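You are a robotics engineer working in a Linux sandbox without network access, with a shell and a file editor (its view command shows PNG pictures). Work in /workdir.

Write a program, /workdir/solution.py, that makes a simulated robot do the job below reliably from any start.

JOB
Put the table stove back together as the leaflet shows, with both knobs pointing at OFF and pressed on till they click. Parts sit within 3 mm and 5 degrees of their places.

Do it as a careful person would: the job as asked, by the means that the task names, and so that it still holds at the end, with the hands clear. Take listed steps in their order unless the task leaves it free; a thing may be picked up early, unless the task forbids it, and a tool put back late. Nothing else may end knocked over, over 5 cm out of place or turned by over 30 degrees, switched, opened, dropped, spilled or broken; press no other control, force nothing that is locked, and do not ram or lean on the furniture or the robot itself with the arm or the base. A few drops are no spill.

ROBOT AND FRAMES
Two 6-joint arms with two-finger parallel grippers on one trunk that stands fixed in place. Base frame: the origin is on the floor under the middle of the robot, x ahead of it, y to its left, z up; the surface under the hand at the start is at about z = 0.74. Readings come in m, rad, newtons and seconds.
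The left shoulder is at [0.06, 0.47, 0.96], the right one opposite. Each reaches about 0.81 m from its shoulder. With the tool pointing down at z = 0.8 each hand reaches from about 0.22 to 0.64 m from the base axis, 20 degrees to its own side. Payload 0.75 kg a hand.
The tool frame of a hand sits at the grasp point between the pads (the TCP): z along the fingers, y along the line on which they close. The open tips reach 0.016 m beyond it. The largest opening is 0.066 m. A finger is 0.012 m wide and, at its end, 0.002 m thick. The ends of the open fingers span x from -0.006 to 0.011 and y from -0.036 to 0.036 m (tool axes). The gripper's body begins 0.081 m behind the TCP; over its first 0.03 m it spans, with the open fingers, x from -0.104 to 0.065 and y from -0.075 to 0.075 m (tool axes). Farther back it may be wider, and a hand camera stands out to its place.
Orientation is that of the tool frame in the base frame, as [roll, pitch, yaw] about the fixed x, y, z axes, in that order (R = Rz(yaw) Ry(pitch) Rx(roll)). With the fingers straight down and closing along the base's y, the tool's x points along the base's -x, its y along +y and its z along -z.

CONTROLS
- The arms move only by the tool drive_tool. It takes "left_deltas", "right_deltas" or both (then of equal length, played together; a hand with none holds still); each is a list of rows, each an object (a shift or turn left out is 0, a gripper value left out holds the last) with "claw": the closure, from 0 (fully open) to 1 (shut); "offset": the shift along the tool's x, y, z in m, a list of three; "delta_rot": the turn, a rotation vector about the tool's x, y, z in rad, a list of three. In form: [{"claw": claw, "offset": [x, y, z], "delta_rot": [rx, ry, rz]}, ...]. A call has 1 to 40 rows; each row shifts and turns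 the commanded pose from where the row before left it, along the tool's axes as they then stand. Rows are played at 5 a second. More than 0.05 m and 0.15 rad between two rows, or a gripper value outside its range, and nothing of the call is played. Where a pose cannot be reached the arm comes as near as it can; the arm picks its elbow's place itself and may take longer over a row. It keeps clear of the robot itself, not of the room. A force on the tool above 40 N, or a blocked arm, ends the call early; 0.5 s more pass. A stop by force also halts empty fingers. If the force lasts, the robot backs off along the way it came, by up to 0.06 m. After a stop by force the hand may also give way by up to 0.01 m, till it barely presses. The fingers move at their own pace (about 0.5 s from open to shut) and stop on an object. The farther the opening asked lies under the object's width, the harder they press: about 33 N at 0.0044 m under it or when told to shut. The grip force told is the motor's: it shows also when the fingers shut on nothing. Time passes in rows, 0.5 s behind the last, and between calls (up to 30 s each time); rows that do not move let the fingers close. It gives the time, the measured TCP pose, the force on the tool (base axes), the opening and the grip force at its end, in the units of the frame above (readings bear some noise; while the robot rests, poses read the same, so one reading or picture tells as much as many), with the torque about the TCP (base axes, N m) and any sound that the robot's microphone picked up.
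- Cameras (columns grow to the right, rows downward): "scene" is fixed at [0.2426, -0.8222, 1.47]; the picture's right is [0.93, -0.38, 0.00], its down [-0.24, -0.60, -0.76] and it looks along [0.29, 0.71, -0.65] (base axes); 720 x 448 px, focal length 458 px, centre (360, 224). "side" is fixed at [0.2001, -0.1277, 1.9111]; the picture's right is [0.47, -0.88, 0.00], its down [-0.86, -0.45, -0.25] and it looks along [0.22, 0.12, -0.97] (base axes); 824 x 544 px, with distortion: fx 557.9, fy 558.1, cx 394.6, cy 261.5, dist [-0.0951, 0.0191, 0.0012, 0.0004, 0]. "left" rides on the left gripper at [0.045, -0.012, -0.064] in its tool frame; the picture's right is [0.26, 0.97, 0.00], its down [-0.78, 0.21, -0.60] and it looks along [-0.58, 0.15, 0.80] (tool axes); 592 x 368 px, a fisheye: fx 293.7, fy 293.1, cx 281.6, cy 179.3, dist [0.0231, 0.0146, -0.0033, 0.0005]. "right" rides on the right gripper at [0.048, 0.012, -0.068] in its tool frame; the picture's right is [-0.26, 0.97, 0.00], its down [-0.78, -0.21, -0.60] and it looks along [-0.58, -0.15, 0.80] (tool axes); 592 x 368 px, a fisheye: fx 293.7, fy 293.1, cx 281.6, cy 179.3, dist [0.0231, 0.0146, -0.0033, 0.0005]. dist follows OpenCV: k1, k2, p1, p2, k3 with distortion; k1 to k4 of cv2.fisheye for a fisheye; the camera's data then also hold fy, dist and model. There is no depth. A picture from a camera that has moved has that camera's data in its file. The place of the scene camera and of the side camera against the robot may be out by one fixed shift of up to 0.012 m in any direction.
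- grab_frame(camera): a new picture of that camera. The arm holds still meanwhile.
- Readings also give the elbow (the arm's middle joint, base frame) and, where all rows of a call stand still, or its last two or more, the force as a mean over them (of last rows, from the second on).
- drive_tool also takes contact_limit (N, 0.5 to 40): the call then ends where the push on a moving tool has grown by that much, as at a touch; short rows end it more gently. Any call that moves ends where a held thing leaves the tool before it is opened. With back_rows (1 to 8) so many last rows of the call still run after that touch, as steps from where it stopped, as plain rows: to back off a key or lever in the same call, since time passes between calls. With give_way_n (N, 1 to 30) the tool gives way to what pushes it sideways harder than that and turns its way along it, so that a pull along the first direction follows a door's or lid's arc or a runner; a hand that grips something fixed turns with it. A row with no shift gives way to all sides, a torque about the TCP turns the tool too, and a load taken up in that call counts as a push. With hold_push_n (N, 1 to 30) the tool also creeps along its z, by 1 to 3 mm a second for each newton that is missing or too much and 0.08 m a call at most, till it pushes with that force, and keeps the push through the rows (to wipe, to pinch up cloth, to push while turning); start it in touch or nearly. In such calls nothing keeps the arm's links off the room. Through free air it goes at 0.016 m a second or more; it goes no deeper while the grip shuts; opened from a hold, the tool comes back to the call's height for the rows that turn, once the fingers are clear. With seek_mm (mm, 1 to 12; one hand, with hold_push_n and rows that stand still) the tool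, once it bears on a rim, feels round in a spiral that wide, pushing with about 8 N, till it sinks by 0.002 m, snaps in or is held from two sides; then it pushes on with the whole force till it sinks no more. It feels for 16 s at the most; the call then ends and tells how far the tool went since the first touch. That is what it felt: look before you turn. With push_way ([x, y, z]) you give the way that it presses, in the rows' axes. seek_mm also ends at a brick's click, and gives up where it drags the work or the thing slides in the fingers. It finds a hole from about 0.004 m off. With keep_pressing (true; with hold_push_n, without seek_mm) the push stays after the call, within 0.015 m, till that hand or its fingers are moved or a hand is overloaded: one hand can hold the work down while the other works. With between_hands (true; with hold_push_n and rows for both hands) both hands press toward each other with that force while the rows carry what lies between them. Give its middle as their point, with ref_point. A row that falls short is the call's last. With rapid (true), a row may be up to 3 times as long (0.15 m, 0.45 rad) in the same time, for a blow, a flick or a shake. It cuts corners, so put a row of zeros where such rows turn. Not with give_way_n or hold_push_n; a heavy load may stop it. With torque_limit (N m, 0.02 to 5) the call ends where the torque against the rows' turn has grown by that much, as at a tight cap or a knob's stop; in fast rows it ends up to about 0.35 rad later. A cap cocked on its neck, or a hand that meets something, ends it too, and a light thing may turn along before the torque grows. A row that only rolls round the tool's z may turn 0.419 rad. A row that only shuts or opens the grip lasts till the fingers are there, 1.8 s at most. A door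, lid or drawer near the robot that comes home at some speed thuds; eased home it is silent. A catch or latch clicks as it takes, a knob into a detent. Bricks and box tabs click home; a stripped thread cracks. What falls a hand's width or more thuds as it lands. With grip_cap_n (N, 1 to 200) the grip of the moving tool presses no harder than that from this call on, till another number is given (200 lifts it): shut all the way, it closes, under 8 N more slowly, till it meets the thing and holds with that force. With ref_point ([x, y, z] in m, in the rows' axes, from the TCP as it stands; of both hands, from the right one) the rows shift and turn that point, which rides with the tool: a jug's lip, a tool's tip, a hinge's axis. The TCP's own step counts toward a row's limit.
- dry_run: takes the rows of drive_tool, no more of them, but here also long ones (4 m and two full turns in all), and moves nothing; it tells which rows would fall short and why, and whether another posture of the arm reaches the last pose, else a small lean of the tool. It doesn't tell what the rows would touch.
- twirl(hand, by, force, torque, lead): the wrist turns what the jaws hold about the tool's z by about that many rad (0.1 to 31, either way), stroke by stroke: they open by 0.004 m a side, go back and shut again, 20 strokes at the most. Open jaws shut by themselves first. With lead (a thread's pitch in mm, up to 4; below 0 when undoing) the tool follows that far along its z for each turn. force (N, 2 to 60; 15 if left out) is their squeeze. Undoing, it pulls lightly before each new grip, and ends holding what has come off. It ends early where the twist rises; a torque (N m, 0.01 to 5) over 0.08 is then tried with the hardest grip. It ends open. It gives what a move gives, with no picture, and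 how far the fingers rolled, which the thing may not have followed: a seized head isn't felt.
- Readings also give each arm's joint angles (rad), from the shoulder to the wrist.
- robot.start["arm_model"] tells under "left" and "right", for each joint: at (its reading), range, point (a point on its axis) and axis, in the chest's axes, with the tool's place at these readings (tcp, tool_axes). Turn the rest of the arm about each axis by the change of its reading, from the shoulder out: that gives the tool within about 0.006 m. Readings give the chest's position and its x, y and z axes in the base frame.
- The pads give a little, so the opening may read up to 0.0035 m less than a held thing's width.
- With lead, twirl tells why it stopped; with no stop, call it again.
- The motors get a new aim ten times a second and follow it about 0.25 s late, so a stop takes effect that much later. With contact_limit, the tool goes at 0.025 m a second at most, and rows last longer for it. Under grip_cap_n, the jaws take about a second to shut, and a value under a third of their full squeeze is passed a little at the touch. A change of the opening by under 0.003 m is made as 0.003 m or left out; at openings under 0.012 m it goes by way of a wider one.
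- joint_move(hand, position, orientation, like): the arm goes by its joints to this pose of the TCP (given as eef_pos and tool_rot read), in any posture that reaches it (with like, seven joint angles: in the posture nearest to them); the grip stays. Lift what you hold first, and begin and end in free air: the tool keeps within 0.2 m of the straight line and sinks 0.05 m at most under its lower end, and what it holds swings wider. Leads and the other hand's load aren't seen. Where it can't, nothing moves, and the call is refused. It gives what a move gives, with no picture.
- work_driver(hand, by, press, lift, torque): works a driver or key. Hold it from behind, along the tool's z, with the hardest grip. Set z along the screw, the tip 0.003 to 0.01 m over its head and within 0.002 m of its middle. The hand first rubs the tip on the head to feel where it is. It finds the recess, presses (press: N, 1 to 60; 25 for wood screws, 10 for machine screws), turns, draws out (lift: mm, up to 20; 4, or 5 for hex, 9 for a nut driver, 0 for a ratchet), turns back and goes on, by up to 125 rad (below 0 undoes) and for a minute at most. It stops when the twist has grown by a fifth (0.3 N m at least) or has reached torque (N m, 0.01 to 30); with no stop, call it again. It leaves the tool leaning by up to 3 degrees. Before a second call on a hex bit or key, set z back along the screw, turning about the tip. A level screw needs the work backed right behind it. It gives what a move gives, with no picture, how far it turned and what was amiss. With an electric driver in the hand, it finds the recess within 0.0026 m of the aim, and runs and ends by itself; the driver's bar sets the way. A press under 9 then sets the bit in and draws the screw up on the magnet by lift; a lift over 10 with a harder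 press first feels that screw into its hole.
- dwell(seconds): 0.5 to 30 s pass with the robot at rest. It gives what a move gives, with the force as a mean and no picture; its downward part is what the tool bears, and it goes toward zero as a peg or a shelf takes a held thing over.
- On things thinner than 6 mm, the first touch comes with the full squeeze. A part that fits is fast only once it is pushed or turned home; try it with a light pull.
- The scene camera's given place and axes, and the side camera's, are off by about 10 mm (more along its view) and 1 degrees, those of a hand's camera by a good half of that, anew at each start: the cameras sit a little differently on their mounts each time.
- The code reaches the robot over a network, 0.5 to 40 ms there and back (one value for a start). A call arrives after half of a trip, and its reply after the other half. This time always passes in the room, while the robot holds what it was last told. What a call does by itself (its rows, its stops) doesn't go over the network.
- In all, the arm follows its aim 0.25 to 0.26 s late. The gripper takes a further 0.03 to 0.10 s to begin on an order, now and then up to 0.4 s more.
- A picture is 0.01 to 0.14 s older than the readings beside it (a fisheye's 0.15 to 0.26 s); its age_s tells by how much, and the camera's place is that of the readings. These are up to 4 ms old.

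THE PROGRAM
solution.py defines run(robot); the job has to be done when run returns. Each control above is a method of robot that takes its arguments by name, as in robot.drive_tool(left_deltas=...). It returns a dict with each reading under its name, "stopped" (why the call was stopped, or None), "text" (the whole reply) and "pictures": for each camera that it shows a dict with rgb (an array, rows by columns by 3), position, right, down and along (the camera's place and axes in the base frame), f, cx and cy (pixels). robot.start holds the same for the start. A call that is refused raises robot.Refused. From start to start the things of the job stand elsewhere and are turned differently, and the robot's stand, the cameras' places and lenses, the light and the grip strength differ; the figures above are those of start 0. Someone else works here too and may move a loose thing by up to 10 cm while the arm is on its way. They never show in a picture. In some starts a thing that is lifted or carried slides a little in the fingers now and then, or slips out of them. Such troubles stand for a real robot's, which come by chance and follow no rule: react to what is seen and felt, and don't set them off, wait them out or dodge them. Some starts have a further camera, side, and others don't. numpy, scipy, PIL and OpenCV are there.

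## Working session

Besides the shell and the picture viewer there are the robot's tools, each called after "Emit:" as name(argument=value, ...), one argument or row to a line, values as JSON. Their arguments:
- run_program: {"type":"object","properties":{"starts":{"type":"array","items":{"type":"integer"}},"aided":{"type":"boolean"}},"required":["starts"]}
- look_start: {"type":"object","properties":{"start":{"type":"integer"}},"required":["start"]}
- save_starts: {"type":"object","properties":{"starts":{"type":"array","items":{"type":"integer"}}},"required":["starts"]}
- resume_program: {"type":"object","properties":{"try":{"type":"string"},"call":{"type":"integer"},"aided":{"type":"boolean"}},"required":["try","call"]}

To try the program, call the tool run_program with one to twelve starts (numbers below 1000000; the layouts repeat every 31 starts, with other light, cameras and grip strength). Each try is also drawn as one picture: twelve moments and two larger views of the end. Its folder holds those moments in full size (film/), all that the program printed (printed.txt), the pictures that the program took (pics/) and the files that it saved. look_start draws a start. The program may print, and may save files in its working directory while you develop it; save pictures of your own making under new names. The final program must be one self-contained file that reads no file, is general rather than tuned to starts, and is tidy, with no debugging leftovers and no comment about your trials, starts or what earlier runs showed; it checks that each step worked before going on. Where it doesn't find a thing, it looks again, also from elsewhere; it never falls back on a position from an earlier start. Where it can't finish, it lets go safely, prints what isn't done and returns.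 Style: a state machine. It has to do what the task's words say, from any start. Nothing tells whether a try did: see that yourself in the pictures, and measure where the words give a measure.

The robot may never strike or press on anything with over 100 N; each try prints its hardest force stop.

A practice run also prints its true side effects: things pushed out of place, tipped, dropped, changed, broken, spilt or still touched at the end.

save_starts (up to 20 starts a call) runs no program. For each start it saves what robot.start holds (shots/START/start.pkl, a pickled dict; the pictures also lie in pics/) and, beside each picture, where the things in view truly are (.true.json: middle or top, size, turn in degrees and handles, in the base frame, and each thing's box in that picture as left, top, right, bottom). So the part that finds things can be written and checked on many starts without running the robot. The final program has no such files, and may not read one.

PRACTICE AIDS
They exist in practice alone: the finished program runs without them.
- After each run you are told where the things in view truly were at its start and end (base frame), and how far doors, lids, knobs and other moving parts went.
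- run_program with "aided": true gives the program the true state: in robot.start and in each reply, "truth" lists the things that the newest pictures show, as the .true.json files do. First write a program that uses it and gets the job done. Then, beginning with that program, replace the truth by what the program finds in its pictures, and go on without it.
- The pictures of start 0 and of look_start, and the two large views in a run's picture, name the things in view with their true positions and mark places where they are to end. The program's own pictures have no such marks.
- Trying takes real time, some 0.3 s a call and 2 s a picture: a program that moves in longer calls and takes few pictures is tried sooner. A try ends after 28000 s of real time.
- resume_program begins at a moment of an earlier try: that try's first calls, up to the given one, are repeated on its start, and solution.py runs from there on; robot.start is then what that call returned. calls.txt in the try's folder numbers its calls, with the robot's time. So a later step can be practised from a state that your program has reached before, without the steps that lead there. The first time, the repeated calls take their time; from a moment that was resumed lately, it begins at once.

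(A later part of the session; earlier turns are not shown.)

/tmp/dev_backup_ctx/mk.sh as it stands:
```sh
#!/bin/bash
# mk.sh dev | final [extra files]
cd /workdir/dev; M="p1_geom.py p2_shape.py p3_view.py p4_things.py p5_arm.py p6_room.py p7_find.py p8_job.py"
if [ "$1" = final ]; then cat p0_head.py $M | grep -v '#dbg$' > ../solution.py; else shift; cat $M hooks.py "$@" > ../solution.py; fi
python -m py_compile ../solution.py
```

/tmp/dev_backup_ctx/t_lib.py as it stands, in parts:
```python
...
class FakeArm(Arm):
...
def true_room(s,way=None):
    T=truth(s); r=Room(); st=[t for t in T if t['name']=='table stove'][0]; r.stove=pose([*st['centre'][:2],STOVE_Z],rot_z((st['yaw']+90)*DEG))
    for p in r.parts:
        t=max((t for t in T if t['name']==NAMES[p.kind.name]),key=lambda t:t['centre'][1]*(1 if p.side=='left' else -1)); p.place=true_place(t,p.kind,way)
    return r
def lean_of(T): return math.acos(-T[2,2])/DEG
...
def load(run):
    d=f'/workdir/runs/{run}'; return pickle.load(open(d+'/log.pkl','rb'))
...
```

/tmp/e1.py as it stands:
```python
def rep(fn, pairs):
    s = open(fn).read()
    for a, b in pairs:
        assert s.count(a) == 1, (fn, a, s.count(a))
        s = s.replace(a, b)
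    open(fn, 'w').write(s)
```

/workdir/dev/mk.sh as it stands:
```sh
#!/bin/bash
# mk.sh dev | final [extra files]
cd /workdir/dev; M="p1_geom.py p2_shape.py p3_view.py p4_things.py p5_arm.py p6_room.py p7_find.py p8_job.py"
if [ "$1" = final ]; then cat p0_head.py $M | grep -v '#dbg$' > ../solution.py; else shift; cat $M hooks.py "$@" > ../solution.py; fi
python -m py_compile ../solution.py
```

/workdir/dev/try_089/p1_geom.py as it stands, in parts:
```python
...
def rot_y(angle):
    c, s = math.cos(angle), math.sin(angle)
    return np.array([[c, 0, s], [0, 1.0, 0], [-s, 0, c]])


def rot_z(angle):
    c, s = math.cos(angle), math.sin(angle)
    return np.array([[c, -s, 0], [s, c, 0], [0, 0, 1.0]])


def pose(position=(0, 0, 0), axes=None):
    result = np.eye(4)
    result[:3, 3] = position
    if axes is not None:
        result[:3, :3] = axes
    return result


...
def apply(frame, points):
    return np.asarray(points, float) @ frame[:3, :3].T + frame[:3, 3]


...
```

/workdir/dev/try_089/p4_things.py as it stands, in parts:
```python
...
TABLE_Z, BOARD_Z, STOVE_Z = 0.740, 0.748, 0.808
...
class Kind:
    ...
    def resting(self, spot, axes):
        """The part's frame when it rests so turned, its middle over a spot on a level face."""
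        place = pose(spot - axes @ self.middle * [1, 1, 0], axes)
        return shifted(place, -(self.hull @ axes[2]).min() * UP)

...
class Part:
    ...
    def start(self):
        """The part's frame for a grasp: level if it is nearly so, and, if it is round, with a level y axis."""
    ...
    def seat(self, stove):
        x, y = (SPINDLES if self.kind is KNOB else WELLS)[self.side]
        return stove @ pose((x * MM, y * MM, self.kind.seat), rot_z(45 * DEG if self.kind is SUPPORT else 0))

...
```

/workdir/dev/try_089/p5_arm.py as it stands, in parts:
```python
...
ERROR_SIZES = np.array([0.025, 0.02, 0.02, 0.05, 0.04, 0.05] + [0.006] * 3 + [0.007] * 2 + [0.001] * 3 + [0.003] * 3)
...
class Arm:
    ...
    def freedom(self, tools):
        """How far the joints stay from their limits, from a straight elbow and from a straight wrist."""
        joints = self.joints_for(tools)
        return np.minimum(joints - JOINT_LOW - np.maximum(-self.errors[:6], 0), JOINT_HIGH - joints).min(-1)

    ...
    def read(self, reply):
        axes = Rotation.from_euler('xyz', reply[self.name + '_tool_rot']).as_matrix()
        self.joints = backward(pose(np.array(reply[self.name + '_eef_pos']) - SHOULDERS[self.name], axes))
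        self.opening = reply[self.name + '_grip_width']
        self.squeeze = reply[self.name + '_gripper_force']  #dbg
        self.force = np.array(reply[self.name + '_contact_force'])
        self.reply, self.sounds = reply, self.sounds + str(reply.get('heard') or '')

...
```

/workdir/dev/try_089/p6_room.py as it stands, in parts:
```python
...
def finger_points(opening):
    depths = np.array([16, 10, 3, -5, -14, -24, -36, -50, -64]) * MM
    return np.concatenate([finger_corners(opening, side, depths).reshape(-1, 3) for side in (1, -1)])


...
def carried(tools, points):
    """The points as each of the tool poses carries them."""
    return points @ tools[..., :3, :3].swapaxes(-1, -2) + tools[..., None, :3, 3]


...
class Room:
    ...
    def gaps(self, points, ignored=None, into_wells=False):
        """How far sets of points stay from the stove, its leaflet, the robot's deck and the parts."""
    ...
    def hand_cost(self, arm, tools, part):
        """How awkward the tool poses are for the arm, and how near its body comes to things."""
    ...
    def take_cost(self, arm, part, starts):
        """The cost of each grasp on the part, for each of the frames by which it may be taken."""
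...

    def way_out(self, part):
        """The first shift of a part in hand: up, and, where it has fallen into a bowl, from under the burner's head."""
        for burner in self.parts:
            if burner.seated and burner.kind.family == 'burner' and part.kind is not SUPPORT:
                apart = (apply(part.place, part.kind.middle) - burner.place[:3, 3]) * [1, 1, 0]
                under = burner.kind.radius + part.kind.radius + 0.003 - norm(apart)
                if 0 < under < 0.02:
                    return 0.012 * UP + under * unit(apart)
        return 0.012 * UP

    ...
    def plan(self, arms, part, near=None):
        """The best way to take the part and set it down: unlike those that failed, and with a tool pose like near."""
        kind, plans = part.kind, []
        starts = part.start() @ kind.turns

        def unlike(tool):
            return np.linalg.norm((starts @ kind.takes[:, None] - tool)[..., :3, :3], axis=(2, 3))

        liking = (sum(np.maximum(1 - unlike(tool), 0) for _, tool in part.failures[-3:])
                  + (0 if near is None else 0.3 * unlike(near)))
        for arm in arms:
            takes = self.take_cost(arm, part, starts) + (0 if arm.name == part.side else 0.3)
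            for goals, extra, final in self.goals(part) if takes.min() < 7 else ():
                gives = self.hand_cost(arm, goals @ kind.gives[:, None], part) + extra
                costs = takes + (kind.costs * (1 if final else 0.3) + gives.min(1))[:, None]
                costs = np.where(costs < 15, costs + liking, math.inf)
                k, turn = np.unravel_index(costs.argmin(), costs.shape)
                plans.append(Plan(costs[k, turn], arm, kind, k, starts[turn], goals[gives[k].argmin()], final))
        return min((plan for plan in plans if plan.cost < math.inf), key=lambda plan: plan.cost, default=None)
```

```bash
cd /workdir/dev; export OMP_NUM_THREADS=1; grep -n "^class Kind" -A150 p4_things.py | sed -n 1,175p; cat > t_gap.py <<'E'
exec(open('/workdir/dev/t_lib.py').read())
L=load('091_start249'); arms=[FakeArm(n,L['arms'][n][0]) for n in ('left','right')]
t=L['takes'][3]; r=Room(); r.stove=t['stove']
for p,(pl,s) in zip(r.parts,t['parts']): p.place,p.seated=pl,s
p=r.parts[3]; kind=p.kind; starts=p.start()@kind.turns; arm=arms[1]
tools=starts@kind.takes[:,None]; gap=r.gaps(carried(tools,finger_points(kind.opening)),p,True)
takes=r.take_cost(arm,p,starts)
print('opening',kind.opening,'radius',kind.radius, takes.shape)
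for goals,extra,final in r.goals(p):
    gives=r.hand_cost(arm,goals@kind.gives[:,None],p)+extra
    costs=takes+(kind.costs*(1 if final else .3)+gives.min(1))[:,None]
    o=f'final {final}'
    for g in (-9,0,.002,.004,.008):
        c=np.where(gap>g,costs,999); k,u=np.unravel_index(c.argmin(),c.shape); o+=f' | {c.min():.1f} gap {gap[k,u]*1000:.1f} lean {lean_of(tools[k,u]):.0f}'
    print(o)
E
python t_gap.py
```

```text
151:class Kind:
152-    """What is known of a kind of part (sizes in mm).
153-
154-    profile: the radii and heights of its hull. tilts: the ways in which it rests, in degrees.
155-    repeat: the turn about its axis that leaves it the same, 0 where it is round.
156-    widths: the openings at which it is held. opening: the opening with which the hand goes over it.
157-    mouth, seat: the heights of its foot over the stove where it first meets it and where it is home.
158-    righted: the tilts at which it may be let go, to fall upright or at least on its side."""
159-
160-    def __init__(self, name, shape, profile, tilts, repeat, grasps, widths, opening, mouth, seat, righted=()):
161-        self.name, self.family, self.shape, self.profile = name, name.split()[-1], shape, np.array(profile) * MM
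162-        self.radius, self.height = self.profile.max(0)
163-        self.hull = np.array([rot_z(k * math.pi / 6) @ [r, 0, z] for r, z in self.profile for k in range(12)])
164-        self.middle = self.height / 2 * UP
165-        self.tilts, self.repeat = np.array(tilts) * DEG, repeat * DEG
166-        self.turns = ALL_TURNS[::repeat // 10 or 1]
167-        self.takes, self.holds, self.gives, self.costs = (np.array(column) for column in zip(*grasps))
168-        self.widths, self.opening = np.array(widths) * MM, opening * MM
169-        self.mouth, self.seat, self.righted = mouth * MM, seat * MM, np.array(righted) * DEG
170-
171-    def resting(self, spot, axes):
172-        """The part's frame when it rests so turned, its middle over a spot on a level face."""
173-        place = pose(spot - axes @ self.middle * [1, 1, 0], axes)
174-        return shifted(place, -(self.hull @ axes[2]).min() * UP)
175-
176-    def postures(self, spot, slants=None):
177-        """The part over a spot, at each of the slants (a heading and a tilt) or else in all the ways that it rests."""
178-        slants = slants or [(heading, tilt) for tilt in self.tilts
179-                            for heading in np.arange(0, 360, 20 if 0 < tilt < 3 else 360) * DEG]
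180-        yaws = np.arange(0, self.repeat, 15 * DEG) if self.repeat else [0]
181-        return [self.resting(spot, rot_z(way) @ rot_y(tilt) @ rot_z(yaw)) for way, tilt in slants for yaw in yaws]
182-
183-
184-def burner_kind(size, radius):
185-    lying = math.atan2(30, radius - 17) / DEG
186-    return Kind(size + ' burner', burner_shape(radius), [(17, 0), (radius, 30), (radius, 41)],
187-                (0, 16, lying - 14, lying, 180), 0, leaning_grasps(90, lambda lean: (0, 0, 35.5)) + upturned_grasps(41),
188-                (2 * radius - 4, 2 * radius + 1.5), 2 * radius + 8, 2.5, -23, (lying,))
189-
190-
191-def cap_kind(size, radius):
192-    return Kind(size + ' cap', cap_shape(radius), [(12, 0), (radius, 6.5), (radius, 14)],
193-                (0, math.atan2(6.5, radius - 11) / DEG), 0,
194-                leaning_grasps(65, lambda lean: (0, 0, 7 + 4 * math.cos(lean) + 5 * math.sin(lean)), least=-60)
195-                + upturned_grasps(14), (2 * radius - 4, 2 * radius + 1.5), min(2 * radius + 10, 66), 17.8, 11,
196-                (55, 65, 72))
197-
198-
199-BOWL = Kind('drip bowl', bowl_shape(), [(45, 0), (75, 16.6), (75, 18.6)], (0,), 0,
200-            bowl_grasps(), (0.6, 15), 22, 10, -16.6)
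201-BURNERS = {'left': burner_kind('small', 23), 'right': burner_kind('large', 29)}
202-CAPS = {'left': cap_kind('small', 23), 'right': cap_kind('large', 29)}
203-CAP_OVER = pose([0, 0, 0.0205], rot_y(math.pi))
204-SUPPORT = Kind('pan support', support_shape(), [(87, 0), (87, 38)], (0,), 90,
205-               leaning_grasps(60, lambda lean: (-48, 0, 33)), (2.5, 7), 26, 8, 0)
206-KNOB = Kind('knob', knob_shape(), [(17, 0), (17, 29)], (0,), 360,
207-            leaning_grasps(45, lambda lean: (0, 0, 22.3 + 4 * math.cos(lean) + 5 * math.sin(lean)), (0, math.pi)),
208-            (6, 11), 26, 16, 1.5)
209-
210-
211-class Part:
212-    """A part, the side on which it belongs, and its place in the room (None while that is unknown)."""
213-
214-    def __init__(self, kind, side):
215-        self.kind, self.side = kind, side
216-        self.place, self.score, self.last_seen = None, 0, None
217-        self.seated, self.clicked, self.centred = False, False, kind is not BOWL
218-        self.tries, self.failures, self.pushes = 0, [], []
219-
220-    def __str__(self):
221-        return f'{self.side} {self.kind.name}'
222-
223-    def start(self):
224-        """The part's frame for a grasp: level if it is nearly so, and, if it is round, with a level y axis."""
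225-        axes = self.place[:3, :3]
226-        tilted = norm(axes[:2, 2]) > math.sin(7 * DEG)
227-        if self.kind.radius < 0.04 and not tilted:
228-            axes = swing(axes[:, 2], np.sign(axes[2, 2]) * UP) @ axes
229-        if not self.kind.repeat:
230-            axes = swing(UP, axes[:, 2]) @ rot_z(math.atan2(axes[1, 2], axes[0, 2]) if tilted else 0)
231-        top = self.kind.height * UP
232-        return pose(apply(self.place, top) - axes @ top, axes)
233-
234-    def seat(self, stove):
235-        x, y = (SPINDLES if self.kind is KNOB else WELLS)[self.side]
236-        return stove @ pose((x * MM, y * MM, self.kind.seat), rot_z(45 * DEG if self.kind is SUPPORT else 0))
237-
238-    def sits(self, stove, slack=0.0045):
239-        """Whether the part, as last seen, is in its seat."""
240-        if self.place is None:
241-            return False
242-        seen = inverse(self.seat(stove)) @ self.place
243-        off = apply(seen, self.kind.height * UP) - self.kind.height * UP
244-        turned = abs(wrap(yaw_of(seen), self.kind.repeat)) if self.kind.repeat else 0
245-        return (norm(off[:2]) < slack and abs(off[2]) < 0.0048 and turned < 4.5 * DEG
246-                and tilt_of(seen) < (2.5 if self.kind.radius > 0.04 else 8) * DEG)
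247-
248-    def judge(self, stove):
249-        """Settles whether the part is seated. A pan support that is slightly off may be standing on a lug."""
250-        slack = 0.0023 if self.kind is SUPPORT and self.tries < 3 else 0.0045
251-        self.seated = self.sits(stove, slack) and (self.clicked or self.kind is not KNOB)
252-
253-
254-def parts_in_order():
255-    steps = dict.fromkeys(WELLS, BOWL), BURNERS, CAPS, dict.fromkeys(WELLS, SUPPORT), dict.fromkeys(SPINDLES, KNOB)
256-    return [Part(kind, side) for step in steps for side, kind in step.items()]
opening 0.066 radius 0.029 (44, 36)
final True | 1.9 gap -1.6 lean 34 | 2.1 gap 0.5 lean 35 | 2.5 gap 2.4 lean 41 | 3.0 gap 8.4 lean 47 | 3.0 gap 8.4 lean 47
final True | 2.8 gap -1.6 lean 34 | 2.9 gap 0.5 lean 35 | 3.2 gap 3.1 lean 39 | 3.7 gap 8.4 lean 47 | 3.7 gap 8.4 lean 47
final True | 3.2 gap -1.6 lean 34 | 3.4 gap 0.5 lean 35 | 3.7 gap 2.4 lean 41 | 4.3 gap 8.4 lean 47 | 4.3 gap 8.4 lean 47
final True | 3.4 gap -1.6 lean 34 | 3.5 gap 0.5 lean 35 | 3.8 gap 3.1 lean 39 | 4.3 gap 9.3 lean 46 | 4.3 gap 9.3 lean 46
final True | 3.8 gap -1.6 lean 34 | 3.9 gap 0.5 lean 35 | 4.2 gap 3.1 lean 39 | 4.7 gap 8.4 lean 47 | 4.7 gap 8.4 lean 47
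final False | 2.1 gap -1.4 lean 30 | 2.1 gap 0.5 lean 35 | 2.3 gap 3.1 lean 39 | 2.6 gap 9.3 lean 46 | 2.6 gap 9.3 lean 46
final False | 2.3 gap -1.4 lean 30 | 2.3 gap 0.5 lean 35 | 2.5 gap 3.1 lean 39 | 2.8 gap 9.3 lean 46 | 2.8 gap 9.3 lean 46
```

```bash
cd /workdir/dev; export OMP_NUM_THREADS=1; python - <<'E'
exec(open('/tmp/e1.py').read())
rep('p6_room.py',[('''    def way_out(self, part):
''','''    def cramp(self, part, starts):
        """How little room each grasp leaves the fingers beside a part that lies on the table."""
        if apply(part.place, part.kind.middle)[2] > STOVE_Z - 0.025:
            return 0
        fingers = carried(starts @ part.kind.takes[:, None], finger_points(part.kind.opening))
        return np.clip(1 - self.gaps(fingers, part) / 0.006, 0, 1)

    def way_out(self, part):
'''),('''                  + (0 if near is None else 0.3 * unlike(near)))
''','''                  + (0 if near is None else 0.3 * unlike(near)) + 3 * self.cramp(part, starts))
''')])
E
cat > t_gap2.py <<'E'
exec(open('/workdir/dev/t_lib.py').read())
rng=np.random.default_rng(1); cr=Room.cramp
def desc(r,p,pl):
    if not pl: return 'NONE'
    t=pl.start@pl.take; return f'{pl.arm.name[0]}{pl.cost:.1f} {"F" if pl.final else "s"} lean {lean_of(t):.0f} gap {r.gaps(apply(t,finger_points(p.kind.opening)),p)*1000:.1f} roll {abs(pl.start[2,1]):.2f} free {pl.arm.freedom(t):.2f}'
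n=0
for s in range(31):
    arms=[FakeArm(m,rng.normal(size=17)*ERROR_SIZES*.8) for m in ('left','right')]
    try: r=true_room(s)
    except Exception as e: print(s,'skip'); continue
    for p in r.parts:
        Room.cramp=lambda *a:0; a=r.plan(arms,p); n+=1
        if a and r.gaps(apply(a.start@a.take,finger_points(p.kind.opening)),p)<.006:
            Room.cramp=cr; print(s,p,desc(r,p,a),'->',desc(r,p,r.plan(arms,p)),flush=True)
        p.place=p.seat(r.stove); p.seated=True
print(n)
# burners at random beside the stove
for k in range(40):
    r=Room(); r.stove=pose([.56,0,STOVE_Z]); i=2+k%2; p=r.parts[i]; sg=1 if i==2 else -1
    arms=[FakeArm(m) for m in ('left','right')]
    for q in r.parts[:i]: q.place=q.seat(r.stove); q.seated=True
    p.place=p.kind.resting(np.array([rng.uniform(.385,.405),sg*rng.uniform(.15,.26),TABLE_Z]),rot_z(rng.uniform(0,6.3))@rot_y(p.kind.tilts[3]))
    if r.gaps(apply(p.place,p.kind.hull),p)<0: continue
    Room.cramp=lambda *a:0; a=r.plan(arms,p); Room.cramp=cr; b=r.plan(arms,p)
    if desc(r,p,a)!=desc(r,p,b) or not a: print('rnd',p,desc(r,p,a),'->',desc(r,p,b),flush=True)
E
time python t_gap2.py
```

```text
1 right large burner r2.2 s lean 37 gap 4.1 roll 0.60 free 0.33 -> r2.3 s lean 46 gap 10.6 roll 0.72 free 0.40
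310
rnd left small burner l2.2 s lean 21 gap 4.8 roll 0.34 free 0.26 -> l2.2 s lean 23 gap 6.2 roll 0.34 free 0.33
rnd right large burner r2.1 s lean 19 gap 0.4 roll 0.32 free 0.31 -> r2.2 s lean 37 gap 8.0 roll 0.60 free 0.26
rnd right large burner r2.4 s lean 37 gap 2.6 roll 0.60 free 0.47 -> r2.4 s lean 45 gap 6.7 roll 0.71 free 0.60
rnd left small burner l2.7 s lean 29 gap -1.6 roll 0.49 free 0.56 -> l5.1 s lean 49 gap 3.7 roll 0.75 free 0.55
rnd left small burner l2.9 s lean 39 gap 0.4 roll 0.63 free 0.35 -> l5.5 s lean 49 gap 3.2 roll 0.75 free 0.47
rnd right large burner r2.1 s lean 37 gap 4.5 roll 0.60 free 0.55 -> r2.2 s lean 45 gap 9.3 roll 0.71 free 0.49
rnd right large burner r2.8 s lean 45 gap 3.3 roll 0.71 free 0.35 -> r4.2 s lean 45 gap 3.3 roll 0.71 free 0.35
rnd left small burner l2.2 s lean 39 gap 5.4 roll 0.63 free 0.57 -> l2.5 s lean 39 gap 5.4 roll 0.63 free 0.57
rnd left small burner l1.6 s lean 10 gap 5.1 roll 0.17 free 0.64 -> l1.6 s lean 12 gap 6.7 roll 0.17 free 0.51
rnd left small burner l2.1 s lean 10 gap -0.5 roll 0.17 free 0.60 -> l4.2 s lean 23 gap 2.5 roll 0.34 free 0.55
real	7m52.152s
user	7m12.998s
sys	0m34.175s
```

```bash
cd /workdir/dev; ./mk.sh final; mkdir -p try_092; cp ../solution.py p*.py try_092/; diff good_089/solution.py ../solution.py
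```

```text
1097a1098,1104
>     def cramp(self, part, starts):
>         """How little room each grasp leaves the fingers beside a part that lies on the table."""
>         if apply(part.place, part.kind.middle)[2] > STOVE_Z - 0.025:
>             return 0
>         fingers = carried(starts @ part.kind.takes[:, None], finger_points(part.kind.opening))
>         return np.clip(1 - self.gaps(fingers, part) / 0.006, 0, 1)
> 
1162c1169
<                   + (0 if near is None else 0.3 * unlike(near)))
---
>                   + (0 if near is None else 0.3 * unlike(near)) + 3 * self.cramp(part, starts))
```

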